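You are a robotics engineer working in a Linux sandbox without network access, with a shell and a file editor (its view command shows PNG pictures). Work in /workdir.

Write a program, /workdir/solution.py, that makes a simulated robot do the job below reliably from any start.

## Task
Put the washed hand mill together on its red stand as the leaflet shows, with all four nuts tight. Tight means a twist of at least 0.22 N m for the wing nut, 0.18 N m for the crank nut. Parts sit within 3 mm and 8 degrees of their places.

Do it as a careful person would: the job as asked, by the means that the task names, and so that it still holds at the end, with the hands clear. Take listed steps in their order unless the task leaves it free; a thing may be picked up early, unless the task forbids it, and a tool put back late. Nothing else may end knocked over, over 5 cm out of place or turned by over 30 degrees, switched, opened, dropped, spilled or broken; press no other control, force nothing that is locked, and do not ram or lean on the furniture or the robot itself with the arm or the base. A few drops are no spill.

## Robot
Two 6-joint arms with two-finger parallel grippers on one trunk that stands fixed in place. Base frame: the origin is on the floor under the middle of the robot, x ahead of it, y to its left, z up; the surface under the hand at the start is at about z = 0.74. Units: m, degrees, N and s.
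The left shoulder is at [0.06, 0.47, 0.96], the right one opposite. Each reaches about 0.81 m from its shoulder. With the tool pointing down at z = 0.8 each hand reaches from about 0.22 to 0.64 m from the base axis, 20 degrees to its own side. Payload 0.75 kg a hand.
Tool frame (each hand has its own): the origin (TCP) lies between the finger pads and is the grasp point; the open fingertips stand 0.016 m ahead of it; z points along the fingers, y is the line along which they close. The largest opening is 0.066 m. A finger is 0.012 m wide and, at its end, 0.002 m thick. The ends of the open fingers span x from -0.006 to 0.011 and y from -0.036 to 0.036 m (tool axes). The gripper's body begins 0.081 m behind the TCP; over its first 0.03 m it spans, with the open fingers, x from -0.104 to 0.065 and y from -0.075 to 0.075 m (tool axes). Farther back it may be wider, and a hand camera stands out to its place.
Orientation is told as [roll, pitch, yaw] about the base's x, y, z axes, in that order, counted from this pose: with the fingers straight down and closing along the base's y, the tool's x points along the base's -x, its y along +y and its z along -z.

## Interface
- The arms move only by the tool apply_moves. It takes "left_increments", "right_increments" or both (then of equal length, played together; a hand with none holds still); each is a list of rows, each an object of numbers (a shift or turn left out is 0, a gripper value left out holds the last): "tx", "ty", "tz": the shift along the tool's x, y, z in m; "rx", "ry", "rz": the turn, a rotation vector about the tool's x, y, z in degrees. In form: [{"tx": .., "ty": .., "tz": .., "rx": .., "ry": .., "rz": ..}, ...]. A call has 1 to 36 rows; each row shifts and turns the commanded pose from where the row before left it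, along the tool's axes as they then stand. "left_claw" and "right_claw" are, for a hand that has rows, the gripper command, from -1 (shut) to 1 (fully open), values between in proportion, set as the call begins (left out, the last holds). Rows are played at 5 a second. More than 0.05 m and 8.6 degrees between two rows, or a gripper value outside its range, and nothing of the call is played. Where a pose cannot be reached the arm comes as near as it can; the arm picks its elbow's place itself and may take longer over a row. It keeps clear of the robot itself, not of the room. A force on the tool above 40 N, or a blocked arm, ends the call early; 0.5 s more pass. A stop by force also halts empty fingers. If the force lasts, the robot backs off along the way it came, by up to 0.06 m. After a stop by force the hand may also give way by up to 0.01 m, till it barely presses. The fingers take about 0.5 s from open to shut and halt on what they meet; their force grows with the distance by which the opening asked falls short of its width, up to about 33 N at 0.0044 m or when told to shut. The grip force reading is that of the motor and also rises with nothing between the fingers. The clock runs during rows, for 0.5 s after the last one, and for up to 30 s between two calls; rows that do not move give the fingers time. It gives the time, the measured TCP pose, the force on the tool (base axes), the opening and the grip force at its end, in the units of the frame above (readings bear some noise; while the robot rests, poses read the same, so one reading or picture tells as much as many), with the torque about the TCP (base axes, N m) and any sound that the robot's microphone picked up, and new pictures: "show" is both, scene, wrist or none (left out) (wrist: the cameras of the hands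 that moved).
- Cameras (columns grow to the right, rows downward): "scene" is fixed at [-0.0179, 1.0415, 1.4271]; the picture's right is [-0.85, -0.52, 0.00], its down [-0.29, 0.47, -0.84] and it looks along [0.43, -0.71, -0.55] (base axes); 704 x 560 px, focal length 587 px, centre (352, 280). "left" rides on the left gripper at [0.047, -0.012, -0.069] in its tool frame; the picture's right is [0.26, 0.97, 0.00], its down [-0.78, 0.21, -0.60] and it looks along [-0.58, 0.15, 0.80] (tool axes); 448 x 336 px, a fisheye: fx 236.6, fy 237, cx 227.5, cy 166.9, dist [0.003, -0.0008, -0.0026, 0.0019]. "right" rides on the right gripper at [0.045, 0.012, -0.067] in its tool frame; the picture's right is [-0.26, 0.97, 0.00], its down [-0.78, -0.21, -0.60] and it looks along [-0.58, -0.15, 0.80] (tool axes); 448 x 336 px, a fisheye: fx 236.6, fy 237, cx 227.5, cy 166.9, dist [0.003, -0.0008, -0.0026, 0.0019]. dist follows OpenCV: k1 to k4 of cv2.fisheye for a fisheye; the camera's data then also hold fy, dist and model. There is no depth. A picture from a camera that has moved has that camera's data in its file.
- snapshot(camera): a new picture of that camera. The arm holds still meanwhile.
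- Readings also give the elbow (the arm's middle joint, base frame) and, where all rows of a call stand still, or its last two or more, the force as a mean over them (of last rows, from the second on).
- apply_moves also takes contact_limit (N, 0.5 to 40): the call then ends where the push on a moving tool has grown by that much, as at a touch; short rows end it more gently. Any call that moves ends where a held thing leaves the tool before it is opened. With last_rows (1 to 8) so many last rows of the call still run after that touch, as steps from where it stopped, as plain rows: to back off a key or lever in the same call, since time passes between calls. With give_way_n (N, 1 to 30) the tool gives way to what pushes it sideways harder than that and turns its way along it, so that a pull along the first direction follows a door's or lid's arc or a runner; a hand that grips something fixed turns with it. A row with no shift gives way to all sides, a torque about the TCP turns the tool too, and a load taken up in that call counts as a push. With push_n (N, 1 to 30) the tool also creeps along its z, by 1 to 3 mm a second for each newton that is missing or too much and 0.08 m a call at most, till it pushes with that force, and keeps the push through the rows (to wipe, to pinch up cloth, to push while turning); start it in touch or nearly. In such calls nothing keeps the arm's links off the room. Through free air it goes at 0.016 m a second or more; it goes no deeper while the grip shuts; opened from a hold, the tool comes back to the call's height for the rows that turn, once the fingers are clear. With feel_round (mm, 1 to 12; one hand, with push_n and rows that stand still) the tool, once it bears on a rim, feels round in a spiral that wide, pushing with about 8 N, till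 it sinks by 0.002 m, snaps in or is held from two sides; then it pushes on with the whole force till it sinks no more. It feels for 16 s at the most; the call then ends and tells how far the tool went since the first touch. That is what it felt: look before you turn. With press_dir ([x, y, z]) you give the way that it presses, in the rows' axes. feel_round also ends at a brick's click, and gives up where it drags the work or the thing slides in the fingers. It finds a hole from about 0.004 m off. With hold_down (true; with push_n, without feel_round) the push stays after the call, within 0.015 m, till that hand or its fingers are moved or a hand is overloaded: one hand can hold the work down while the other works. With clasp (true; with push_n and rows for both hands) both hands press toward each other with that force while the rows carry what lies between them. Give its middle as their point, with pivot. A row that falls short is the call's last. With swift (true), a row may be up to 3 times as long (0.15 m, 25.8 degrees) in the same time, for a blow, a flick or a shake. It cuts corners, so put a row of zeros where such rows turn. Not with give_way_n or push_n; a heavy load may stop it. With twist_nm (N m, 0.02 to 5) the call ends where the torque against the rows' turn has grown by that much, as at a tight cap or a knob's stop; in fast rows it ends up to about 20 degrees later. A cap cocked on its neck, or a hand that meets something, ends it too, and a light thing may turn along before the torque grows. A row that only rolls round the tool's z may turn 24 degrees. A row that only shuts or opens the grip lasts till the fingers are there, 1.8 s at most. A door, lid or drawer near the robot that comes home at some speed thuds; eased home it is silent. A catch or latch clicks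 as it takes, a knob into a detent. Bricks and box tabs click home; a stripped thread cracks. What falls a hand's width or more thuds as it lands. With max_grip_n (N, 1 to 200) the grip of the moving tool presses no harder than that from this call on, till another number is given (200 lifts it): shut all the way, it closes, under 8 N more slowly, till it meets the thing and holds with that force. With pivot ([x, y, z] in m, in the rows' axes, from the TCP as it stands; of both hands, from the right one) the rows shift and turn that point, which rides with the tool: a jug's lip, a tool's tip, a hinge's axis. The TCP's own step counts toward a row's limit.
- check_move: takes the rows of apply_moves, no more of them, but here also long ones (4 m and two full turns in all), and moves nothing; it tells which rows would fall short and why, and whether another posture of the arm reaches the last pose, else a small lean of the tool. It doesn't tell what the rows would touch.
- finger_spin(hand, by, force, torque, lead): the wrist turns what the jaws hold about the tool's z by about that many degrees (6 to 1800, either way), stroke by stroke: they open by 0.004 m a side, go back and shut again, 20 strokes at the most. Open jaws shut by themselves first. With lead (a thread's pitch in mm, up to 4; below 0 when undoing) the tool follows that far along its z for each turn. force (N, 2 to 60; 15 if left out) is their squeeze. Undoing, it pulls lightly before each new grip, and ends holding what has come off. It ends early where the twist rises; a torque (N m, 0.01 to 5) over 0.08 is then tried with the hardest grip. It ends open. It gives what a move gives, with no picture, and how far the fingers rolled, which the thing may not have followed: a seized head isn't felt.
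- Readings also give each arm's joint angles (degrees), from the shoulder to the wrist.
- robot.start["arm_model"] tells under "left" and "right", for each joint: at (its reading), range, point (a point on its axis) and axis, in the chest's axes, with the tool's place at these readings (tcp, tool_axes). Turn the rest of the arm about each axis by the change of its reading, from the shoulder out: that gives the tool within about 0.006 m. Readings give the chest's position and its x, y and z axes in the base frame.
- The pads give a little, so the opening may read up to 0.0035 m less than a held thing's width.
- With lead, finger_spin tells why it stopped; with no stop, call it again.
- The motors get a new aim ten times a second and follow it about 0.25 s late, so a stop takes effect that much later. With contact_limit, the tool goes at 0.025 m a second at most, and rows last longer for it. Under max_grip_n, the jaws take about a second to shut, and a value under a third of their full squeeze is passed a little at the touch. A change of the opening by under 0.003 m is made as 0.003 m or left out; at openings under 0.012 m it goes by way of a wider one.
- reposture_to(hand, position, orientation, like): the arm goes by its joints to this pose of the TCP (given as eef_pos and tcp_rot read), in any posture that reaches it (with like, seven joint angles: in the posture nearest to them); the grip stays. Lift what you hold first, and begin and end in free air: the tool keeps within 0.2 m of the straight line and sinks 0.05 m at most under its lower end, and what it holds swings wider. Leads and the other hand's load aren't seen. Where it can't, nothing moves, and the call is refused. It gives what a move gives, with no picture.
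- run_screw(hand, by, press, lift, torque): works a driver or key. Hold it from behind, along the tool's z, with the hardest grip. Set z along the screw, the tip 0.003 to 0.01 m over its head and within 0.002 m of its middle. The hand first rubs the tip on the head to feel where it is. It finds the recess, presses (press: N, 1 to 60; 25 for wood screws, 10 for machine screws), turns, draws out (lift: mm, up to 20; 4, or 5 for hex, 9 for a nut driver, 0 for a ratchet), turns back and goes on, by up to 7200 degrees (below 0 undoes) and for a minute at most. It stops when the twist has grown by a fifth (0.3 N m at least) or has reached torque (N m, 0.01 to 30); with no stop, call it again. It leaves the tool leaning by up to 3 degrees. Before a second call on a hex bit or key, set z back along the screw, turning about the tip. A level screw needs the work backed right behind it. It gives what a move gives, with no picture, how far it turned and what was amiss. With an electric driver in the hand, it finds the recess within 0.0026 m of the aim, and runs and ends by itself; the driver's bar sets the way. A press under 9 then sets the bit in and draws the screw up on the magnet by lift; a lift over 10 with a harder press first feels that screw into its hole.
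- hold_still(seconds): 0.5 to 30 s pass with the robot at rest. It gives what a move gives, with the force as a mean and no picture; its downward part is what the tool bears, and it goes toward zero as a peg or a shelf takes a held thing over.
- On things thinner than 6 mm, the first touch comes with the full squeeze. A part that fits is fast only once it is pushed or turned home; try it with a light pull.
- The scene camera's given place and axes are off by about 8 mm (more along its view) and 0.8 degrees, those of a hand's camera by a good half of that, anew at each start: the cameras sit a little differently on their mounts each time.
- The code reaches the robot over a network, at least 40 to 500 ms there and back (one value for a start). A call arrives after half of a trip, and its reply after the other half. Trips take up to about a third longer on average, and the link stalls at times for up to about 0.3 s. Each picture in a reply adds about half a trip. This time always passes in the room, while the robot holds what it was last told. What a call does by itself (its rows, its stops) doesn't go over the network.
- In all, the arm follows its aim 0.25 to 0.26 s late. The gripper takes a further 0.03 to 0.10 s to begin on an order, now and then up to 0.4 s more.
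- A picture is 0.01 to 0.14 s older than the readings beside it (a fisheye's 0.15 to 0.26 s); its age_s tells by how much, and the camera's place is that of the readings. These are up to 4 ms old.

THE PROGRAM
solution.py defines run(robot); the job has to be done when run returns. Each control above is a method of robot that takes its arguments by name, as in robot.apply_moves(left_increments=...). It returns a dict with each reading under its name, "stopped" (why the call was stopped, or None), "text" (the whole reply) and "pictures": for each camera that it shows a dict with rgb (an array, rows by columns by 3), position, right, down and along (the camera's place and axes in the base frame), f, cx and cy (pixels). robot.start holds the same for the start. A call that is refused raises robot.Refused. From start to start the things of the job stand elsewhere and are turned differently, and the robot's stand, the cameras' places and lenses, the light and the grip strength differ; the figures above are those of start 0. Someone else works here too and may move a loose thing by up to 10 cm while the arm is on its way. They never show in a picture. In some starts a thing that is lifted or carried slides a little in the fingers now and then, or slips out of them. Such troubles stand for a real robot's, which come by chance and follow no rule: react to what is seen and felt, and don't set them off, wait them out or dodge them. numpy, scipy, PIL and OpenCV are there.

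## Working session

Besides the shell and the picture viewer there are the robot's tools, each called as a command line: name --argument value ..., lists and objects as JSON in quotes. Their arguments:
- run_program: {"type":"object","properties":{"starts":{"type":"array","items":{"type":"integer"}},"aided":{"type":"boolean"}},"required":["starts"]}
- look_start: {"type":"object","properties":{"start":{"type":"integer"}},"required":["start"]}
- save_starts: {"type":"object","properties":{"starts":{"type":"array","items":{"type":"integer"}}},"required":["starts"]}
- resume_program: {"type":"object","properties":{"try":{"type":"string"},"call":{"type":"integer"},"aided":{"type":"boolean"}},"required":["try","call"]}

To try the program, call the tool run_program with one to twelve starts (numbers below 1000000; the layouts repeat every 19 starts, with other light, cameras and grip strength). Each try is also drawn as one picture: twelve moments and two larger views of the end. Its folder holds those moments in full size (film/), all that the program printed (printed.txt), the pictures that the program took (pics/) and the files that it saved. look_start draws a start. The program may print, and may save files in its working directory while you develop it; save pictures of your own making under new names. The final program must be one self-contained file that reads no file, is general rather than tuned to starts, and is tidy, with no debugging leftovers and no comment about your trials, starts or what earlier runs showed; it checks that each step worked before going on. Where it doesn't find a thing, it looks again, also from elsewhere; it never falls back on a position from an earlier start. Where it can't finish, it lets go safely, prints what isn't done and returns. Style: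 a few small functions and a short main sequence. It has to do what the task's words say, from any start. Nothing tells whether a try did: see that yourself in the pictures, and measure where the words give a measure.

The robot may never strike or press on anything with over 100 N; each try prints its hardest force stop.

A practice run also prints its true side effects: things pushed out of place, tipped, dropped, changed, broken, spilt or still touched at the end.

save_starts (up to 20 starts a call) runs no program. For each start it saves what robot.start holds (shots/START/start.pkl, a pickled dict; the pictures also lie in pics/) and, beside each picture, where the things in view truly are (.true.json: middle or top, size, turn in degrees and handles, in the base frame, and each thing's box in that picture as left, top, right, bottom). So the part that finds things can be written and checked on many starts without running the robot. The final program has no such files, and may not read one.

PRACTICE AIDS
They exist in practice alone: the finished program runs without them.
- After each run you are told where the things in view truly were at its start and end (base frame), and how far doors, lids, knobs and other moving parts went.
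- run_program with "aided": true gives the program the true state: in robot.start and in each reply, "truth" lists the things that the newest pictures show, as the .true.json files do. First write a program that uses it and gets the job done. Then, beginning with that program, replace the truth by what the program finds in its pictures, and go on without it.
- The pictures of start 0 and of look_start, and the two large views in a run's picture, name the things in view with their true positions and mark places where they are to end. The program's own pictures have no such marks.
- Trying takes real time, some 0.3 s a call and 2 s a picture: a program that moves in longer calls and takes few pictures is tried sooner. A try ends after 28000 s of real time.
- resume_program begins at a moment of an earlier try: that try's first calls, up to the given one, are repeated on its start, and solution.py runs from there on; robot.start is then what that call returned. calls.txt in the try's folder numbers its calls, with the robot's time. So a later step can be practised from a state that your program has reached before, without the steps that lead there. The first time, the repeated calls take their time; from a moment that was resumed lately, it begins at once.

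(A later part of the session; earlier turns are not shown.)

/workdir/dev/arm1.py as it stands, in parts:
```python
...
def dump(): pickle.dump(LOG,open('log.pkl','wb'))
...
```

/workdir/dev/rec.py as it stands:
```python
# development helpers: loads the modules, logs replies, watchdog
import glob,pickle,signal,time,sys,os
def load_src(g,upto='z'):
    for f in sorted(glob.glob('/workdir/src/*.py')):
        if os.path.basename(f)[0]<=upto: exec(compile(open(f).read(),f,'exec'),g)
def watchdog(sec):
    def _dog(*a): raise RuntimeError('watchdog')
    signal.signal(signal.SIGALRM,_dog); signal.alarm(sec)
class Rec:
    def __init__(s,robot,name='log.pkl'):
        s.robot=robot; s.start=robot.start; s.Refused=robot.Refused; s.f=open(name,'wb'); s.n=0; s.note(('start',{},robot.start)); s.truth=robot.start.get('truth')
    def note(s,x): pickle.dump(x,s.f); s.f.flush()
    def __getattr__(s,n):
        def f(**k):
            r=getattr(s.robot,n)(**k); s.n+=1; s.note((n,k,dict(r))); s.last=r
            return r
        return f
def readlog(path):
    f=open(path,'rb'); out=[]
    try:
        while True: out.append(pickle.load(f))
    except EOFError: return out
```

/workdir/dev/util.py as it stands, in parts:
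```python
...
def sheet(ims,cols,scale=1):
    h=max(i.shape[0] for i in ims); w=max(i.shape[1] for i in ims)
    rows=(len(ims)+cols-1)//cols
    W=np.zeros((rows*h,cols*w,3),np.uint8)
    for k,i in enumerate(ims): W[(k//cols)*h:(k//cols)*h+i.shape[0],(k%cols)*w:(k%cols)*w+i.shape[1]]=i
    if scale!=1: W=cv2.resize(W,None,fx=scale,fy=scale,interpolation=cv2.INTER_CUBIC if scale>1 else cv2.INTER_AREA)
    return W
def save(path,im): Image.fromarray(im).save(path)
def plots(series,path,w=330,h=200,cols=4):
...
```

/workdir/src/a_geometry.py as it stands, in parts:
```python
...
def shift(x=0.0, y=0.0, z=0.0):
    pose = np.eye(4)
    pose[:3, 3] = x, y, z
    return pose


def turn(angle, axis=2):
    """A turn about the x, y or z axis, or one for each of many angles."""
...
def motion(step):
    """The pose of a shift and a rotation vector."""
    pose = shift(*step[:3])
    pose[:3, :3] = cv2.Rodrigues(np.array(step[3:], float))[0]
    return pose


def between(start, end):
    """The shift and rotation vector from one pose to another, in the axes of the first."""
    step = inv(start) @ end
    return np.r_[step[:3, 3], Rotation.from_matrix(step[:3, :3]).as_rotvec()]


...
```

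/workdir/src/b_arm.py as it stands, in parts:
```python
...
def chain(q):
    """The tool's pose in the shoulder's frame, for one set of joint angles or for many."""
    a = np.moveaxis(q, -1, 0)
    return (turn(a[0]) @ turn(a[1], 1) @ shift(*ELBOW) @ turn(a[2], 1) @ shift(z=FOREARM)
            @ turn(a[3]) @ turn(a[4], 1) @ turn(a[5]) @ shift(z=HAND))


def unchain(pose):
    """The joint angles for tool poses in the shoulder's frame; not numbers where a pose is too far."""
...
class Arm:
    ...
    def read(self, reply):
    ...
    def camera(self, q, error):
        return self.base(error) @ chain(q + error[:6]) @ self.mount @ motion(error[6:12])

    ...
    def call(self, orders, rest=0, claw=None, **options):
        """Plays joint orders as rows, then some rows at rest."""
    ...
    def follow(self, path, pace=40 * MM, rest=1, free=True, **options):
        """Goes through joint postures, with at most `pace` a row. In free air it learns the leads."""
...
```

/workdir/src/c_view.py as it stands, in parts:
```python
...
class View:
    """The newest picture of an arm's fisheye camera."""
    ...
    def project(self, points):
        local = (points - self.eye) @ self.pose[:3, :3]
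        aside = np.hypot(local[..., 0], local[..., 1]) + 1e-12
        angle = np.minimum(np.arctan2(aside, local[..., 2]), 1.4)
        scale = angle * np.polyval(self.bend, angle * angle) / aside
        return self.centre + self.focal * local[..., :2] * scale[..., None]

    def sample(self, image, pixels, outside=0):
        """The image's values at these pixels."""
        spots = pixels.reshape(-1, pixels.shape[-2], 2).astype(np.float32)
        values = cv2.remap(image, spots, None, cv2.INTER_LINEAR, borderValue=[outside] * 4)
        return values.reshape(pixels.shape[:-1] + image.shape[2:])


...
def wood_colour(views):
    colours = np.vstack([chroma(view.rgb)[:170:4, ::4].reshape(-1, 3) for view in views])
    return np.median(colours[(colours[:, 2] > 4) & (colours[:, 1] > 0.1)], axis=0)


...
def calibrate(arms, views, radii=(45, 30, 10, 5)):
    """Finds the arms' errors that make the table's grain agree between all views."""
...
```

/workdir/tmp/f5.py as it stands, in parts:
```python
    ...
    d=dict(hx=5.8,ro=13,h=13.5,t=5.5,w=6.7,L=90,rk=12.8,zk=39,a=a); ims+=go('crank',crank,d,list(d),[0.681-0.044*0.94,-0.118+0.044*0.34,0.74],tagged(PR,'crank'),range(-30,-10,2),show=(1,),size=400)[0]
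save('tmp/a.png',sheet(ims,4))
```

```bash
cd /workdir; cat >> dev/rec.py <<'E'
class Fake:
    def __init__(s,start): s.start=start; s.Refused=ValueError
def rowvec(w): return np.array([w.get(a,0) for a in('tx','ty','tz')]+[w.get(a,0)*DEG for a in('rx','ry','rz')])
def survey_of(path):
    L=readlog(path); rb=Fake(L[0][2]); arms={s:Arm(rb,s) for s in('left','right')}; views=[]
    for k,e in enumerate(L):
        if e[0]=='view': a=arms[e[1]]; a.read(L[k-1][2]); v=View(a); v.truth=L[k-1][2].get('truth'); views.append(v)
    return arms,views
def rundir(n): return glob.glob(f'/workdir/runs/00[89]_start{n}')[0]
E
cat > tmp/fr.py <<'E'
exec(open('/workdir/dev/rec.py').read()); load_src(globals())
np.set_printoptions(precision=2,suppress=True,linewidth=200,formatter={'float':lambda x:'%5.2f'%x})
L=readlog(rundir(int(sys.argv[1]))+'/log.pkl'); a=Arm(Fake(L[0][2]),'left'); P=chain(a.order); out=[]
for n,k,r in L[1:]:
    if n=='apply_moves' and 'left_increments' in k:
        q0=a.q; o0=unchain(P)
        for w in k['left_increments']: P=P@motion(rowvec(w))
        a.read(r); out.append((unchain(P)-o0,a.q-q0,unchain(P)-a.q,len(k['left_increments']),r['time'],np.array(r['left_force'])))
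for o in out[-63:-20]: print('dcmd',o[0]/DEG,'dq',o[1]/DEG,'lag',o[2]/DEG,o[3],o[4])
E
python3 tmp/fr.py 0
```

```text
dcmd [-60.03 22.08 -11.90  0.10 -10.01  0.13] dq [-60.00 21.03 -11.90  0.70 -9.48  0.38] lag [ 0.09 -0.45 -0.10  0.15  0.20 -0.10] 12 102.2
dcmd [ 0.37 -1.75  1.80 -1.09  0.66 -0.65] dq [ 0.29 -0.29  1.02 -0.90  0.29 -0.36] lag [ 0.17 -1.91  0.69 -0.05  0.57 -0.39] 2 103.2
dcmd [-0.20 -0.04 -0.90  0.50 -0.60  0.40] dq [-0.01 -0.02 -0.20 -0.00 -0.13 -0.01] lag [-0.02 -1.93 -0.01  0.46  0.10  0.02] 2 104.2
dcmd [-0.07 -0.03  0.82  0.22 -0.07  0.08] dq [-0.20 -0.10  0.31  0.46 -0.35  0.00] lag [ 0.11 -1.86  0.50  0.22  0.38  0.10] 2 105.1
dcmd [ 0.19  1.47 -0.76 -0.50  0.51  0.08] dq [-0.01  0.31 -0.29 -0.05  0.39  0.00] lag [ 0.30 -0.70  0.03 -0.24  0.50  0.17] 2 106.1
dcmd [ 0.07  0.18  1.69 -0.07 -1.77  0.08] dq [ 0.16  0.08  1.18  0.00 -1.59  0.23] lag [ 0.21 -0.60  0.54 -0.31  0.31  0.02] 2 107.0
dcmd [ 0.15 -1.63 -1.60 -0.07  1.66  0.11] dq [ 0.23 -0.62 -0.54 -0.41  1.33  0.36] lag [ 0.13 -1.61 -0.51  0.04  0.65 -0.24] 2 108.0
dcmd [-0.15  1.27 -0.37  0.54  0.08 -0.48] dq [ 0.02 -0.00 -0.20  0.30  0.00 -0.33] lag [-0.04 -0.34 -0.69  0.28  0.72 -0.39] 2 108.9
dcmd [-0.08  0.19 -0.23 -0.15  0.08  0.27] dq [-0.03  0.05 -0.45  0.01  0.15 -0.06] lag [-0.09 -0.20 -0.47  0.11  0.64 -0.05] 2 109.9
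dcmd [-0.06  0.15  1.14  0.00 -0.38  0.07] dq [ 0.02  0.19  0.31 -0.01 -0.04  0.26] lag [-0.18 -0.25  0.36  0.12  0.31 -0.24] 2 110.8
dcmd [-0.08  0.37  0.96 -0.00 -1.44 -0.32] dq [-0.10  0.31  1.01  0.10 -1.46 -0.61] lag [-0.15 -0.18  0.31  0.03  0.33  0.05] 2 111.8
dcmd [-0.21 -0.79 -2.36 -0.16  1.88  0.11] dq [-0.22 -0.02 -2.14 -0.18  2.07  0.06] lag [-0.15 -0.96  0.08  0.05  0.14  0.10] 2 112.8
dcmd [ 0.15 -0.00  0.85  0.33 -0.44  0.13] dq [ 0.02  0.01  0.42  0.30 -0.56  0.18] lag [-0.02 -0.96  0.51  0.07  0.27  0.05] 2 113.7
dcmd [ 0.00 -0.00  0.11 -0.27  0.20 -0.12] dq [-0.02 -0.02  0.19 -0.30 -0.03  0.02] lag [ 0.00 -0.94  0.43  0.10  0.49 -0.09] 2 114.7
dcmd [-0.00  0.00 -0.28  0.19  0.05 -0.00] dq [ 0.01  0.02  0.01  0.00  0.03  0.10] lag [-0.00 -0.96  0.14  0.29  0.52 -0.19] 2 115.7
dcmd [ 0.00  1.10  1.35  0.07 -1.67 -0.12] dq [ 0.03  0.41  1.18  0.30 -1.35 -0.12] lag [-0.03 -0.28  0.32  0.06  0.20 -0.20] 2 116.6
dcmd [ 0.33 -1.68 -1.83 -0.26  1.76  0.43] dq [-0.01 -0.22 -1.29 -0.10  1.51  0.11] lag [ 0.32 -1.74 -0.23 -0.10  0.44  0.12] 2 117.6
dcmd [ 0.11 -0.04 -0.09 -0.07 -0.29  0.05] dq [ 0.33 -0.08 -0.08 -0.20  0.03  0.39] lag [ 0.10 -1.70 -0.24  0.03  0.12 -0.22] 2 118.6
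dcmd [-0.42  0.74 -0.04  0.22 -0.06 -0.32] dq [-0.31 -0.02 -0.22  0.09 -0.13 -0.31] lag [-0.02 -0.94 -0.06  0.16  0.19 -0.22] 2 119.5
dcmd [ 0.30  0.73  0.58 -0.07  0.31  0.06] dq [ 0.16  0.22  0.00  0.00  0.23 -0.07] lag [ 0.12 -0.43  0.52  0.08  0.27 -0.09] 2 120.5
dcmd [-0.11  0.23  1.20 -0.00 -1.74  0.06] dq [ 0.00  0.11  1.00  0.10 -1.31 -0.01] lag [ 0.01 -0.31  0.72 -0.01 -0.16 -0.02] 2 121.5
dcmd [-0.26 19.63 -32.09 -0.08 12.11 39.89] dq [-0.21 19.37 -31.20 -0.00 11.62 39.60] lag [-0.04 -0.05 -0.17 -0.09  0.34  0.27] 7 123.4
dcmd [ 0.11  0.28 -0.06 -0.09 -0.21  0.31] dq [ 0.00  0.94 -1.19 -0.02  0.80  0.40] lag [ 0.07 -0.71  0.96 -0.15 -0.67  0.18] 2 124.4
dcmd [ 0.00 -1.38  0.91 -0.05 -0.20 -0.18] dq [-0.00 -0.00 -0.02 -0.08 -0.03  0.00] lag [ 0.07 -2.09  1.89 -0.11 -0.84 -0.00] 2 125.3
dcmd [ 0.00 -0.46  0.81  0.11 -0.54 -0.06] dq [ 0.01 -0.47  1.77 -0.00 -1.12  0.00] lag [ 0.07 -2.08  0.92 -0.00 -0.26 -0.07] 2 126.3
dcmd [ 0.00 -0.13 -1.08  0.00  0.95 -0.07] dq [-0.00 -0.06 -0.55  0.02  0.94 -0.00] lag [ 0.07 -2.15  0.40 -0.02 -0.26 -0.13] 2 127.2
dcmd [ 0.00  0.01  2.01  0.00 -2.17 -0.06] dq [ 0.00 -0.02  1.07 -0.00 -1.82  0.00] lag [ 0.07 -2.13  1.33 -0.02 -0.60 -0.20] 2 128.2
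dcmd [ 0.17 -0.05 -2.16 -0.00  1.79  0.20] dq [ 0.25 -0.14 -0.75 -0.17  0.84  0.28] lag [-0.01 -2.04 -0.07  0.14  0.35 -0.28] 2 129.1
dcmd [-0.19  1.61 -0.34  0.09  0.30 -0.19] dq [-0.17  0.01 -0.29  0.29  0.18 -0.19] lag [-0.03 -0.44 -0.12 -0.05  0.47 -0.28] 2 130.1
dcmd [ 0.04  0.05 -0.14 -0.21  0.17 -0.07] dq [ 0.03  0.13 -0.34 -0.33  0.28 -0.23] lag [-0.02 -0.52  0.08  0.07  0.36 -0.12] 2 131.1
dcmd [ 0.00 -1.60  1.33  0.23 -0.93  0.45] dq [-0.01  0.02  0.00  0.04 -0.10  0.34] lag [-0.00 -2.14  1.41  0.25 -0.47 -0.01] 2 132.0
dcmd [-0.00  0.85  1.47  0.12 -1.42 -0.37] dq [-0.01 -0.01  2.40  0.36 -2.00 -0.21] lag [ 0.00 -1.28  0.48  0.02  0.11 -0.16] 2 133.0
dcmd [ 0.12 -0.99 -2.55 -0.27  2.26  0.30] dq [ 0.02 -0.00 -2.38 -0.11  2.34  0.01] lag [ 0.11 -2.27  0.31 -0.15  0.03  0.12] 2 133.9
dcmd [ 0.05 -0.11  0.71 -0.05 -0.44  0.05] dq [ 0.01 -0.28  0.40 -0.02 -0.44  0.01] lag [ 0.15 -2.09  0.62 -0.18  0.04  0.16] 2 134.9
dcmd [ 0.04  1.72 -0.52 -0.04  0.23  0.04] dq [-0.00  0.00  0.02 -0.30  0.05  0.10] lag [ 0.19 -0.37  0.09  0.08  0.21  0.10] 2 135.8
dcmd [ 0.04  0.09 -0.10  0.28  0.04 -0.30] dq [-0.00  0.20 -0.13  0.06  0.25 -0.20] lag [ 0.24 -0.48  0.12  0.30 -0.00 -0.00] 2 136.8
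dcmd [ 0.05 -0.79  1.90  0.13 -1.73  0.27] dq [ 0.21  0.06  1.38  0.13 -1.62  0.25] lag [ 0.08 -1.34  0.64  0.30 -0.12  0.02] 2 137.8
dcmd [-0.34 -1.13 -1.57  0.04  1.51 -0.26] dq [-0.22 -0.34 -1.05  0.25  1.24 -0.17] lag [-0.04 -2.13  0.12  0.08  0.16 -0.07] 2 138.7
dcmd [ 0.08  0.84  0.26 -0.31  0.04  0.06] dq [ 0.02  0.00 -0.01 -0.12  0.17  0.01] lag [ 0.02 -1.29  0.39 -0.11  0.03 -0.03] 2 139.7
dcmd [ 0.00  0.00 -0.00 -0.06 -0.25 -0.00] dq [-0.00 -0.00  0.00 -0.00  0.00 -0.00] lag [ 0.02 -1.29  0.38 -0.17 -0.23 -0.03] 2 140.7
dcmd [-0.00  0.00  0.00 -0.06 -0.08 -0.00] dq [-0.02 -0.02 -0.32  0.00  0.02 -0.01] lag [ 0.05 -1.27  0.70 -0.23 -0.34 -0.01] 2 141.7
dcmd [ 0.00  0.94  1.62 -0.06 -1.56  0.00] dq [ 0.01  0.41  1.09 -0.20 -1.54  0.01] lag [ 0.03 -0.74  1.23 -0.09 -0.36 -0.03] 2 142.6
dcmd [-0.15 17.68 -33.85  0.35 15.82 39.99] dq [-0.15 18.60 -35.08  0.28 16.64 39.69] lag [ 0.03 -1.66  2.46 -0.02 -1.18  0.27] 7 144.6
```

```bash
cd /workdir; cat > solution.py <<'E'
exec(open('/workdir/dev/rec.py').read()); load_src(globals())
np.set_printoptions(precision=2,suppress=True,linewidth=200)
def posture(arm,az,r,z,out,side,roll):
    pose=turn(az*DEG*arm.outward)@shift(r,0,z-0.96)@turn(side*DEG*arm.outward,0)@turn(np.pi-out*DEG,1)@turn(roll*DEG*arm.outward)
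    return unchain(pose)
def run(robot):
    watchdog(900); robot=Rec(robot)
    a=Arm(robot,'left'); Arm(robot,'right').follow([posture(a,30,0.3,1.05,0,0,0)*[-1,1,1,1,1,1]])
    d=np.array([1,-1,1,1,1,1])*DEG; out={}
    for name,step,n,rest,kw in (('1row',0.6,1,0,{}),('1row+1',0.6,1,1,{}),('1row+6',0.6,1,6,{}),('6row',0.6,6,0,{}),('small',0.15,1,0,{}),('big',1.5,1,0,{}),('limit',0.6,1,0,dict(contact_limit=30)),('zero',0,1,0,{}),('zero6',0,6,0,{})):
        q=posture(a,10,0.48,1.0,10,0,0); a.follow([q],free=False); a.call([a.order+2*d],1); R=[]
        for i in range(20 if step<1 else 12):
            a.call(list(np.linspace(a.order,a.order+step*d,n+1)[1:]),rest,**kw); R.append((a.order.copy(),a.q.copy(),a.reply['time']))
        out[name]=R
    a.call([a.order+2*d],0); R=[]
    for i in range(8):
        a.read(robot.hold_still(seconds=0.5)); R.append((a.order.copy(),a.q.copy(),a.reply['time']))
    out['hold']=R
    pickle.dump(out,open('noise.pkl','wb'))
E
python3 dev/mock.py 3
```

```text
calls 200 pics 0 rows 613
```

run_program --starts '[0,1]'

```text
start 0: the program ran to its end; ended at 241 s after 200 calls; force stops 0; side effects: none; picture: runs/010_start0/film.png
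truly, at the start (base frame, m): flanged bush middle [0.313, -0.075, 0.754], turned -81.0 degrees; mill shaft middle [0.59, 0.077, 0.825], turned -90.0 degrees; meal sweeper middle [0.415, -0.16, 0.751], turned 9.0 degrees; round grinding plate middle [0.388, 0.375, 0.749], turned 65.0 degrees; feed auger middle [0.398, 0.078, 0.76], turned -66.0 degrees; guard ring middle [0.409, 0.538, 0.76], turned 42.0 degrees; three-eared grinding plate middle [0.588, 0.525, 0.749], turned 0.0 degrees; brass spacer middle [0.509, 0.406, 0.753], turned -47.0 degrees; rubber buffer middle [0.574, -0.127, 0.744], turned -158.0 degrees; brass spacer middle [0.393, -0.083, 0.753], turned -90.0 degrees; rubber buffer middle [0.53, -0.007, 0.744], turned -175.0 degrees; brass spacer middle [0.38, -0.243, 0.753], turned -43.0 degrees; rubber buffer middle [0.374, 0.008, 0.744], turned 26.0 degrees; mill hopper middle [0.645, 0.721, 0.775], turned -168.0 degrees; mill crank middle [0.681, -0.118, 0.77], turned -20.0 degrees; wing nut middle [0.525, 0.084, 0.749], turned -155.0 degrees
truly, at the end (base frame, m): flanged bush middle [0.313, -0.075, 0.754], turned -81.0 degrees; mill shaft middle [0.59, 0.077, 0.825], turned -90.0 degrees; meal sweeper middle [0.415, -0.16, 0.751], turned 9.0 degrees; round grinding plate middle [0.388, 0.375, 0.749], turned 65.0 degrees; feed auger middle [0.398, 0.078, 0.76], turned -66.0 degrees; guard ring middle [0.409, 0.538, 0.76], turned 42.0 degrees; three-eared grinding plate middle [0.588, 0.525, 0.749], turned 0.0 degrees; brass spacer middle [0.509, 0.406, 0.753], turned -47.0 degrees; rubber buffer middle [0.574, -0.127, 0.744], turned -158.0 degrees; brass spacer middle [0.393, -0.083, 0.753], turned -90.0 degrees; rubber buffer middle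 [0.53, -0.007, 0.744], turned -175.0 degrees; brass spacer middle [0.38, -0.243, 0.753], turned -43.0 degrees; rubber buffer middle [0.374, 0.008, 0.744], turned 26.0 degrees; mill hopper middle [0.645, 0.721, 0.775], turned -168.0 degrees; mill crank middle [0.681, -0.118, 0.77], turned -20.0 degrees; wing nut middle [0.525, 0.084, 0.749], turned -155.0 degrees

start 1: the program ran to its end; ended at 304 s after 200 calls; force stops 0; side effects: none; picture: runs/010_start1/film.png
truly, at the start (base frame, m): flanged bush middle [0.317, -0.114, 0.754], turned -69.0 degrees; mill shaft middle [0.54, 0.077, 0.825], turned -90.0 degrees; meal sweeper middle [0.637, 0.029, 0.751], turned 164.0 degrees; round grinding plate middle [0.308, 0.472, 0.749], turned -88.0 degrees; feed auger middle [0.492, -0.072, 0.76], turned -117.0 degrees; guard ring middle [0.324, 0.622, 0.76], turned 90.0 degrees; three-eared grinding plate middle [0.508, 0.518, 0.749], turned -50.0 degrees; brass spacer middle [0.296, 0.387, 0.753], turned 159.0 degrees; rubber buffer middle [0.283, 0.069, 0.744], turned 55.0 degrees; brass spacer middle [0.307, 0.205, 0.753], turned 47.0 degrees; rubber buffer middle [0.327, -0.212, 0.744], turned 140.0 degrees; brass spacer middle [0.399, 0.027, 0.753], turned 112.0 degrees; rubber buffer middle [0.4, 0.081, 0.744], turned -104.0 degrees; mill hopper middle [0.522, 0.746, 0.775], turned -103.0 degrees; mill crank middle [0.493, -0.241, 0.77], turned -13.0 degrees; wing nut middle [0.461, 0.112, 0.749], turned 53.0 degrees
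truly, at the end (base frame, m): flanged bush middle [0.317, -0.114, 0.754], turned -69.0 degrees; mill shaft middle [0.54, 0.077, 0.825], turned -90.0 degrees; meal sweeper middle [0.637, 0.029, 0.751], turned 164.0 degrees; round grinding plate middle [0.308, 0.472, 0.749], turned -88.0 degrees; feed auger middle [0.492, -0.072, 0.76], turned -117.0 degrees; guard ring middle [0.324, 0.622, 0.76], turned 90.0 degrees; three-eared grinding plate middle [0.508, 0.518, 0.749], turned -50.0 degrees; brass spacer middle [0.296, 0.387, 0.753], turned 159.0 degrees; rubber buffer middle [0.283, 0.069, 0.744], turned 55.0 degrees; brass spacer middle [0.307, 0.205, 0.753], turned 47.0 degrees; rubber buffer middle [0.327, -0.212, 0.744], turned 140.0 degrees; brass spacer middle [0.399, 0.027, 0.753], turned 112.0 degrees; rubber buffer middle [0.4, 0.081, 0.744], turned -104.0 degrees; mill hopper middle [0.522, 0.746, 0.775], turned -103.0 degrees; mill crank middle [0.493, -0.241, 0.77], turned -13.0 degrees; wing nut middle [0.461, 0.112, 0.749], turned 53.0 degrees
```

```bash
cd /workdir; cat > tmp/fr.py <<'E'
exec(open('/workdir/dev/rec.py').read()); load_src(globals())
from util import plots
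np.set_printoptions(precision=2,suppress=True,linewidth=200,formatter={'float':lambda x:'%5.2f'%x})
S=[]
for s in (0,1):
    out=pickle.load(open(f'runs/010_start{s}/noise.pkl','rb'))
    for k,R in out.items():
        E=np.array([between(chain(o),chain(q)) for o,q,t in R])/np.repeat([MM,DEG],3); D=np.array([o-q for o,q,t in R])/DEG; t=np.array([r[2] for r in R])
        Ed=E-np.vander(t,2)@np.polyfit(t,E,1); ac=(Ed[1:]*Ed[:-1]).mean(0)/Ed.var(0)
        print(s,k.ljust(7),'lag',D.mean(0),'sd',D.std(0),'cart sd',Ed.std(0),'ac',ac)
        if s==0 or k in('zero','zero6','hold'): S.append((k,[(t,E[:,j]-E[:,j].mean()) for j in range(3)]))
plots(S,'tmp/a.png')
E
PYTHONPATH=dev python3 tmp/fr.py
```

```text
Traceback (most recent call last):
  File "/workdir/tmp/fr.py", line 1, in <module>
    exec(open('/workdir/dev/rec.py').read()); load_src(globals())
                                              ~~~~~~~~^^^^^^^^^^^
  File "<string>", line 5, in load_src
  File "/workdir/src/a_geometry.py", line 9, in <module>
    import cv2
ModuleNotFoundError: No module named 'cv2'
```

View /workdir/tmp/a.png

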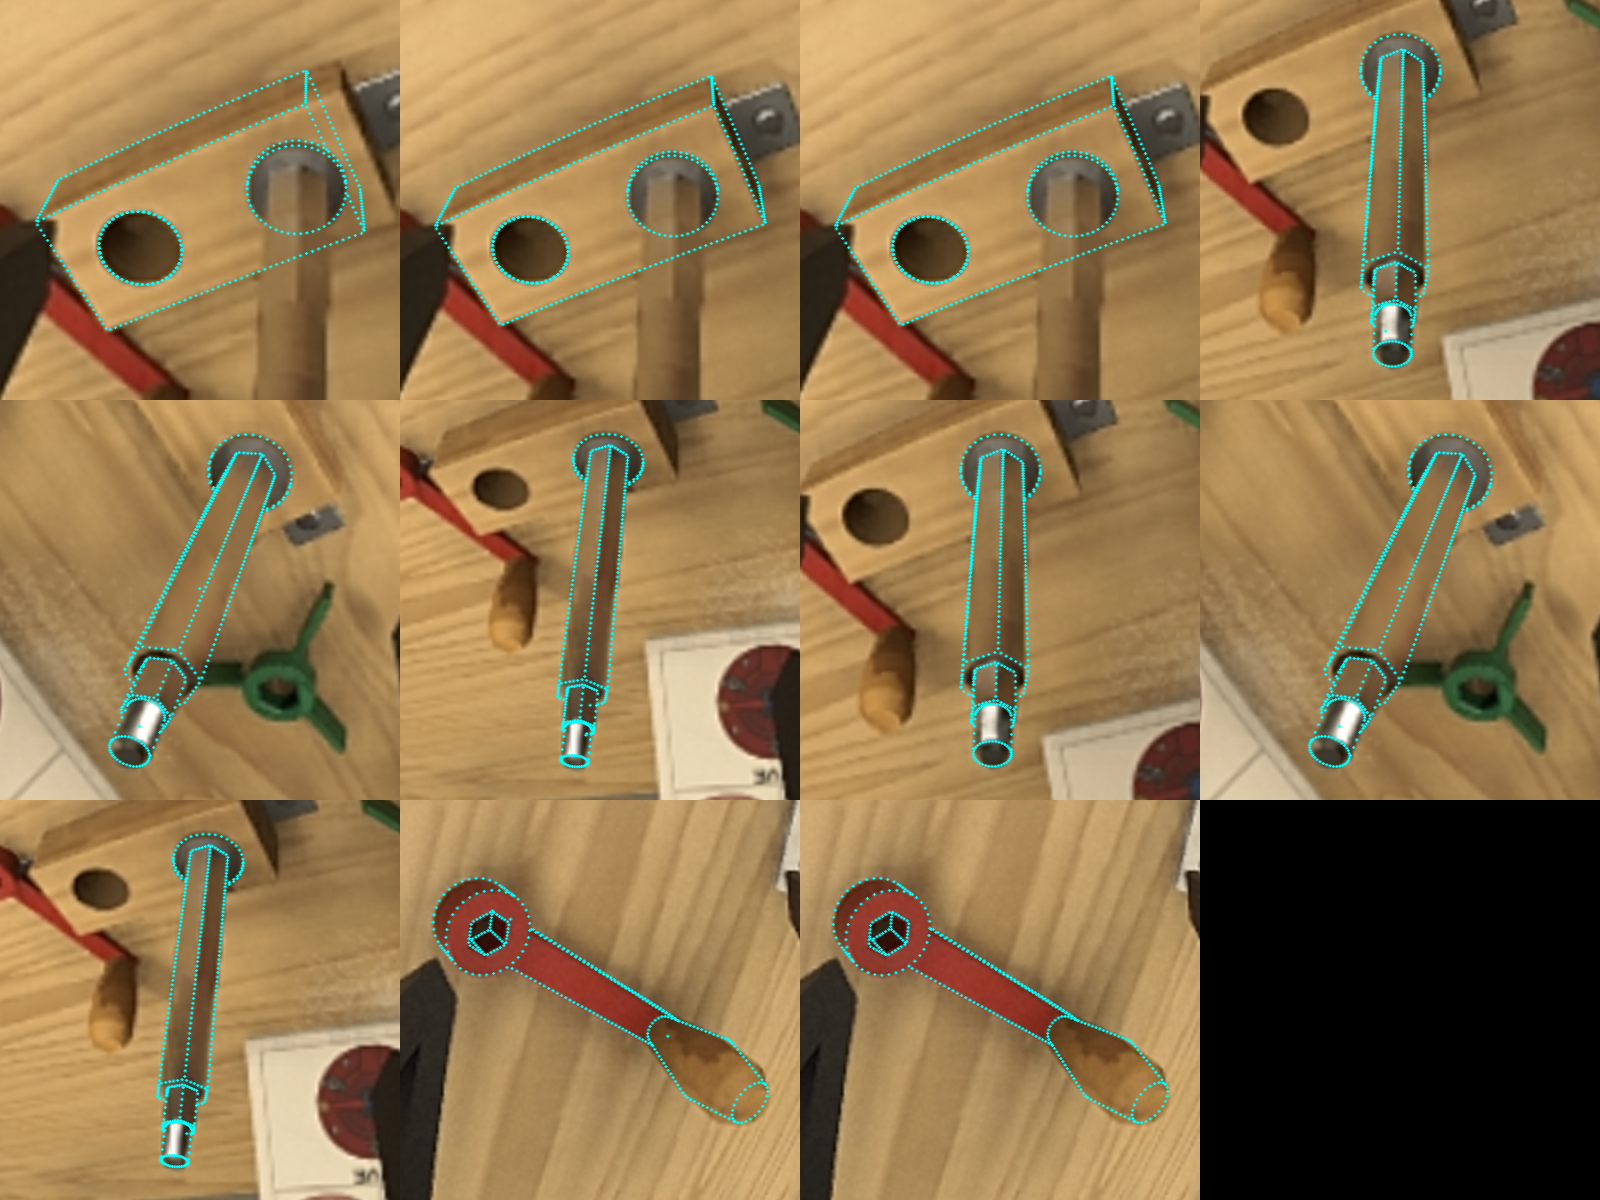

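```bash
cd /workdir; sed -i '2i sys_=__import__("sys"); sys_.path.insert(0,"/workdir/dev")' dev/rec.py; python3 tmp/fr.py
```

```text
0 1row    lag [ 0.20 -1.68 -0.13  0.95  0.72  0.27] sd [ 0.15  0.16  0.24  0.14  0.19  0.19] cart sd [ 0.52  0.85  0.45  0.12  0.11  0.10] ac [ 0.19  0.50  0.24  0.06 -0.15  0.53]
0 1row+1  lag [ 0.31 -1.66 -0.15  0.85  0.72  0.32] sd [ 0.16  0.19  0.25  0.15  0.22  0.19] cart sd [ 0.75  0.86  0.56  0.12  0.14  0.08] ac [ 0.29  0.59 -0.06  0.31 -0.32  0.32]
0 1row+6  lag [ 0.18 -1.60 -0.05  0.89  0.60  0.21] sd [ 0.12  0.16  0.25  0.14  0.21  0.16] cart sd [ 0.80  0.81  0.47  0.12  0.14  0.08] ac [ 0.52  0.62  0.58  0.09 -0.07  0.35]
0 6row    lag [ 0.25 -1.57 -0.24  0.88  0.71  0.25] sd [ 0.08  0.15  0.20  0.15  0.16  0.15] cart sd [ 0.60  0.30  0.41  0.15  0.11  0.12] ac [ 0.15  0.06 -0.02  0.09 -0.05 -0.13]
0 small   lag [ 0.33 -1.69 -0.02  0.78  0.47  0.37] sd [ 0.10  0.19  0.19  0.13  0.19  0.10] cart sd [ 0.70  0.67  0.49  0.11  0.11  0.06] ac [ 0.50  0.47  0.31  0.11 -0.06  0.30]
0 big     lag [ 0.23 -1.60 -0.03  0.96  0.67  0.45] sd [ 0.13  0.21  0.22  0.18  0.18  0.16] cart sd [ 0.62  0.72  0.84  0.11  0.14  0.10] ac [ 0.55 -0.20  0.20  0.40 -0.60 -0.32]
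0 limit   lag [ 0.14 -1.49 -0.19  0.87  0.60  0.20] sd [ 0.14  0.23  0.24  0.14  0.19  0.13] cart sd [ 0.75  0.69  0.57  0.11  0.14  0.09] ac [ 0.15  0.14  0.28 -0.34 -0.07  0.10]
0 zero    lag [-0.29 -1.58  0.13  0.93  0.15 -0.19] sd [ 0.00  0.00  0.00  0.00  0.00  0.00] cart sd [ 0.00  0.00  0.00  0.00  0.00  0.00] ac [ 2.13   nan   inf 24.99  1.25   nan]
0 zero6   lag [-0.01 -1.84  0.47  0.76  0.11  0.12] sd [ 0.00  0.00  0.00  0.00  0.00  0.00] cart sd [ 0.00  0.00  0.00  0.00  0.00  0.00] ac [  inf  6.60   inf 44.42   inf   nan]
0 hold    lag [ 0.08 -1.76  0.37  0.85  0.21  0.34] sd [ 0.00  0.00  0.00  0.00  0.00  0.00] cart sd [ 0.00  0.00  0.00  0.00  0.00  0.00] ac [ 7.18  8.53  4.72  3.99   inf 30.48]
1 1row    lag [ 0.23 -1.62  0.08  0.71  0.76  0.27] sd [ 0.10  0.23  0.28  0.12  0.21  0.18] cart sd [ 0.42  0.53  0.42  0.10  0.09  0.14] ac [ 0.13 -0.02 -0.02  0.30 -0.38  0.19]
1 1row+1  lag [ 0.22 -1.57 -0.04  0.72  0.73  0.17] sd [ 0.07  0.17  0.20  0.10  0.21  0.12] cart sd [ 0.45  0.65  0.48  0.10  0.12  0.11] ac [ 0.43  0.56  0.26  0.21 -0.46 -0.09]
1 1row+6  lag [ 0.27 -1.59 -0.08  0.71  0.84  0.23] sd [ 0.08  0.19  0.25  0.10  0.24  0.10] cart sd [ 0.45  0.46  0.45  0.09  0.15  0.05] ac [ 0.29  0.19  0.36  0.33 -0.02 -0.29]
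1 6row    lag [ 0.30 -1.45 -0.18  0.70  0.77  0.26] sd [ 0.10  0.15  0.18  0.14  0.17  0.16] cart sd [ 0.63  0.57  0.49  0.12  0.15  0.10] ac [-0.00 -0.18 -0.21 -0.33 -0.20 -0.27]
1 small   lag [ 0.28 -1.55 -0.16  0.56  0.74  0.20] sd [ 0.07  0.07  0.10  0.12  0.13  0.12] cart sd [ 0.53  0.43  0.54  0.11  0.16  0.09] ac [ 0.35  0.54  0.36 -0.27  0.09  0.53]
1 big     lag [ 0.23 -1.30 -0.32  0.80  0.92  0.38] sd [ 0.10  0.21  0.27  0.16  0.22  0.12] cart sd [ 0.53  0.48  0.73  0.13  0.11  0.08] ac [-0.51 -0.24  0.29 -0.03  0.01 -0.44]
1 limit   lag [ 0.29 -1.47 -0.06  0.71  0.72  0.34] sd [ 0.08  0.19  0.24  0.08  0.17  0.16] cart sd [ 0.57  0.36  0.43  0.08  0.12  0.11] ac [ 0.35 -0.13 -0.02  0.31 -0.13 -0.20]
1 zero    lag [ 0.20 -1.36 -0.36  0.68  0.78  0.49] sd [ 0.00  0.00  0.00  0.00  0.00  0.00] cart sd [ 0.01  0.00  0.00  0.00  0.00  0.00] ac [ 0.61  0.61  0.61  0.61  0.61  0.61]
1 zero6   lag [ 0.02 -1.54 -0.10  0.50  0.50  0.32] sd [ 0.00  0.01  0.03  0.00  0.01  0.00] cart sd [ 0.05  0.00  0.02  0.00  0.00  0.00] ac [ 0.69  0.69  0.69  0.69  0.69  0.69]
1 hold    lag [ 0.10 -1.33 -0.04  0.62  0.60  0.09] sd [ 0.00  0.00  0.00  0.00  0.00  0.00] cart sd [ 0.01  0.00  0.00  0.00  0.00  0.00] ac [ 0.16  0.16  0.16  0.16  0.16  0.16]/workdir/tmp/fr.py:9: RuntimeWarning: divide by zero encountered in divide
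  Ed=E-np.vander(t,2)@np.polyfit(t,E,1); ac=(Ed[1:]*Ed[:-1]).mean(0)/Ed.var(0)
/workdir/tmp/fr.py:9: RuntimeWarning: invalid value encountered in divide
  Ed=E-np.vander(t,2)@np.polyfit(t,E,1); ac=(Ed[1:]*Ed[:-1]).mean(0)/Ed.var(0)
```

```bash
cd /workdir
cat > tmp/cal.py <<'E'
exec(open('/workdir/dev/rec.py').read()); load_src(globals())
np.set_printoptions(precision=2,suppress=True,linewidth=200,formatter={'float':lambda x:'%5.1f'%x})
cv2.setNumThreads(1)
U=np.r_[[DEG]*6,[MM]*3,[DEG]*3,[MM]*3,[DEG]*2]
for n in map(int,sys.argv[1:]):
    arms,views=survey_of(rundir(n)+'/log.pkl'); t=time.time(); A=list(arms.values())
    m=calibrate(A,views); e=[a.error.copy() for a in A]; t=time.time()-t
    m2=calibrate(A,views,(5,))
    print(n,'med %.2f %.2f'%(m,m2),'t %.0f'%t,'change',max(abs((a.error-x)/U).max() for a,x in zip(A,e)).round(2))
    for a in A: print('    ',a.error/U,flush=True)
    pickle.dump({s:a.error for s,a in arms.items()},open(rundir(n)+'/err.pkl','wb'))
E
export OMP_NUM_THREADS=1 OPENBLAS_NUM_THREADS=1; python3 tmp/cal.py 0 1 2 3 4 5 6 7 8 9 > tmp/o1 & python3 tmp/cal.py 10 11 12 13 14 15 16 17 18 > tmp/o2; wait; cat tmp/o1 tmp/o2
```

```text
0 med 0.95 0.95 t 22 change 0.02
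     [  0.7   0.5   0.4  -0.8   0.3  -0.7   3.3   1.1 -12.7  -0.2  -0.2  -0.2   0.1   0.7   1.0  -0.1  -0.7]
     [  0.0  -0.2  -0.2   1.0  -0.3   1.1  -1.1  -0.1 -18.0  -0.3   0.5   0.5  -0.1  -0.7  -0.1   0.0   0.3]
1 med 1.02 1.02 t 22 change 0.01
     [  1.1  -0.1   0.3  -3.0   0.8  -0.2  -0.5   1.1  -4.9   0.2  -0.0  -0.1   0.1   2.2  -0.1  -0.2  -0.0]
     [  0.1   0.7  -0.3   0.8  -0.1   1.2  -0.7  -4.8   6.5  -0.1   0.4   0.4  -0.1  -2.2  -0.6   0.1  -0.5]
2 med 0.82 0.82 t 22 change 0.01
     [ -1.0   0.1   0.1   1.3  -1.7   1.5  -2.1   2.1   0.1   0.3   0.3   0.4  -0.1  -1.7  -1.0   0.1  -0.2]
     [ -0.2  -0.4  -0.0  -1.4   1.4   0.5   0.8   3.2   3.1  -0.4   0.2   0.2   0.1   1.7   0.3  -0.2   0.4]
3 med 0.89 0.88 t 23 change 0.06
     [  1.5   0.4  -0.1  -4.5   0.2   1.5   4.3   1.6  -3.6  -0.1  -0.1   0.2   0.1   2.3   1.2  -0.2  -0.3]
     [ -0.2  -0.5   0.2   0.6  -0.2  -1.1   5.4  -0.3   4.7   0.0   0.4   0.1  -0.1  -2.3   1.1  -0.2   0.4]
4 med 0.82 0.82 t 26 change 0.01
     [ -0.7  -0.3  -0.4   1.7  -0.7  -1.6  -0.2   4.1   5.4  -0.0   0.0  -0.2  -0.1   0.3   0.0   0.1   0.5]
     [ -0.6  -0.4   0.0   1.2  -0.3   2.7   9.1  -5.3  -7.0  -0.2  -0.4   0.0   0.1  -0.3   1.1   0.1   0.4]
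5 med 0.85 0.85 t 21 change 0.08
     [  0.2   0.4  -0.1  -1.0  -1.3  -1.0  -3.7   0.8  -2.8   0.3   0.1  -0.0  -0.1   1.8   0.6  -0.0  -0.3]
     [ -0.8   0.3  -0.0   1.8  -0.9   1.6   3.4  -1.8  -5.1   0.4   0.1   0.3   0.1  -1.8   1.9   0.1  -0.2]
6 med 0.79 0.79 t 25 change 0.01
     [ -0.3   0.0   0.2   1.5  -1.1  -1.5   0.3  -0.6  -4.9   0.1   0.4   0.1  -0.0  -0.3   0.2   0.1  -0.1]
     [  0.2  -0.5  -0.0  -0.1  -1.8   3.2   1.3  -1.0  -6.9   0.0  -0.3   0.2   0.0   0.3   0.6   0.1   0.6]
7 med 0.87 0.87 t 25 change 0.0
     [ -0.0  -0.3  -0.0  -1.1  -2.3  -3.7   0.8   3.2  -0.6   0.2   0.3  -0.3  -0.1   1.7  -1.2  -0.1   0.2]
     [ -1.1  -0.1  -0.2   2.4  -0.6   0.9   0.9  -4.1   4.2   0.3  -0.3  -0.1   0.1  -1.7  -0.0   0.2   0.2]
8 med 0.71 0.71 t 26 change 0.0
     [ -0.3  -0.4  -0.0   1.3  -0.3   2.6  -5.7  -0.2  -1.2   0.3  -0.3   0.2  -0.1  -0.0   0.7   0.1   0.5]
     [ -0.5   0.2   0.4   1.7  -1.2  -2.0   0.7   5.2  -1.2  -0.0   0.2  -0.2   0.1   0.0   1.0   0.0  -0.4]
9 med 0.85 0.85 t 24 change 0.01
     [ -0.4  -0.4  -0.2   0.2  -1.3  -2.9  -2.4  -0.4   2.3  -0.4   0.3  -0.2  -0.1   0.6  -1.9   0.1   0.2]
     [ -0.7   0.4  -0.3   1.1   0.2  -4.0   3.9   3.4   2.3   0.1   0.1  -0.5   0.1  -0.6  -0.5   0.1  -0.3]
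10 med 0.74 0.74 t 24 change 0.01
     [ -0.8  -0.2  -0.1   2.2   0.6  -2.2   2.3  -1.8  -7.3   0.3   0.3  -0.1  -0.1  -0.6   0.2   0.2   0.2]
     [ -0.1   0.1   0.2   0.2   1.0   0.7  -1.5   0.3 -11.5  -0.5   0.0   0.1   0.1   0.6   0.9  -0.1  -0.2]
11 med 1.06 1.06 t 23 change 0.01
     [  2.0  -0.2   0.1  -6.4   0.4  -4.4   3.5   0.1   5.0  -0.0   0.3  -0.4   0.3   2.9  -1.2  -0.3   0.1]
     [  0.8   0.4  -0.2  -1.7  -0.4   5.1   0.1   3.3   0.3  -0.4  -0.2   0.5  -0.3  -2.9   1.0  -0.2  -0.3]
12 med 0.82 0.82 t 19 change 0.02
     [  0.2  -0.3  -0.2  -0.1   1.3   1.6   2.8   1.7   0.2   0.3   0.3   0.4   0.1  -0.2   0.1   0.0   0.6]
     [  0.3   0.1  -0.2  -0.9   0.7   0.1   2.7  -0.0  -5.8  -0.3  -0.0  -0.0  -0.1   0.2   1.0  -0.1   0.1]
13 med 0.77 0.77 t 27 change 0.08
     [  1.2  -0.1  -0.2  -1.3   3.9  -0.8   2.2   4.5  12.5  -0.5  -0.4  -0.4   0.2   0.9   0.1  -0.1   0.3]
     [  0.8  -0.3   0.1  -0.3  -0.3  -1.5   4.4   0.7   4.0   0.1   0.1  -0.1  -0.2  -0.9   0.6   0.0   0.3]
14 med 0.82 0.82 t 26 change 0.01
     [  0.7  -0.2   0.0   0.2   1.7   4.6   3.9   2.2  11.4   0.2  -0.3   0.4   0.1  -0.3  -1.2   0.1   0.1]
     [  0.4  -0.0   0.1   0.8  -2.0   1.3  -1.5  -1.6  -2.7   0.3   0.2   0.3  -0.1   0.3  -0.6  -0.0  -0.1]
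15 med 0.79 0.79 t 26 change 0.09
     [ -0.7  -0.3  -0.8   0.9  -0.1   0.8   4.4   1.1   4.6  -0.1   0.3   0.3  -0.2   0.4  -2.9   0.1   0.4]
     [ -1.0  -0.4   0.3   2.0   0.4  -1.8   2.1   1.3  -3.5   0.4   0.0  -0.2   0.2  -0.4   0.7   0.1   0.3]
16 med 1.00 0.99 t 27 change 0.0
     [ -0.6  -0.5   0.3   1.5   0.1  -2.4  -0.9  -0.8   6.1   0.1   0.4  -0.0  -0.1  -1.4   0.7   0.2   0.3]
     [  0.0  -0.4   0.3  -0.6   0.7   2.2  -1.9  -2.8   4.1  -0.7  -0.1   0.2   0.1   1.4  -0.1  -0.1   0.2]
17 med 0.79 0.79 t 25 change 0.02
     [ -0.6   1.0  -0.2   2.7   1.7  -1.3   2.6   0.2  -4.1   0.5   0.3   0.0  -0.2   1.0   0.5   0.2  -0.7]
     [ -1.1  -0.1  -0.5   4.1   1.3  -1.7   1.7  -2.5   5.7  -0.3   0.2  -0.1   0.2  -1.0   1.8   0.2   0.6]
18 med 0.90 0.90 t 23 change 0.01
     [  0.1   0.3   0.3  -1.2  -1.5  -0.9  -0.4  -3.2  -4.4   0.1  -0.0  -0.1   0.1  -0.5   0.7  -0.0  -0.4]
     [  0.6  -0.2   0.1  -2.6  -0.1   0.7   0.4   3.6  -0.1  -0.0  -0.4  -0.2  -0.1   0.5  -0.2  -0.3   0.2]
```

```bash
cd /workdir; cat >> dev/rec.py <<'E'
def cal_of(n):
    arms,views=survey_of(rundir(n)+'/log.pkl'); E=pickle.load(open(rundir(n)+'/err.pkl','rb'))
    for s,a in arms.items(): a.error=E[s]
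    for v in views: v.pose=v.arm.camera(v.q,v.arm.error)
    return arms,views
from util import sheet,save,plots
E
cat > tmp/mos.py <<'E'
exec(open('/workdir/dev/rec.py').read()); load_src(globals())
ims=[]
for n in map(int,sys.argv[1:]):
    arms,views=cal_of(n)
    g=np.dstack([*np.meshgrid(np.arange(0.82,0.2,-0.002),np.arange(0.95,-0.65,-0.002),indexing='ij')]); P=np.dstack([g,np.full(g.shape[:2],TABLE+0.008)])
    S=[];W=[]
    for a in arms.values():
        V=[v for v in views if v.arm is a]; fm=cv2.dilate((np.percentile([v.rgb.max(2) for v in V],90,axis=0)<75).astype(np.uint8),np.ones((7,7),np.uint8)); wood=wood_colour(V)
        gain=np.array([200,160,105])/np.exp(wood[2]+np.array([2*wood[0]+wood[1],wood[1]-wood[0],-wood[0]-2*wood[1]])/3)
        for v in V:
            uv=v.project(P); ok=v.sample(1-fm.astype(np.float32),uv)>0.99; d=P-v.eye; w=ok*(abs(d[...,2])/norm(d,axis=2))**8
            S.append(v.sample(v.rgb,uv)*gain); W.append(w)
    S=np.array(S);W=np.array(W); im=np.clip((S*W[...,None]).sum(0)/(W.sum(0)[...,None]+1e-9),0,255).astype(np.uint8)
    cv2.putText(im,str(n),(5,25),0,0.9,(255,255,255),2); ims.append(im)
save('tmp/a.png',sheet(ims,2))
E
python3 tmp/mos.py 0 1 2 3 4 5 6 7 8 9; cp tmp/a.png tmp/b.png;  python3 tmp/mos.py 10 11 12 13 14 15 16 17 18
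```

```text
(no output)
```

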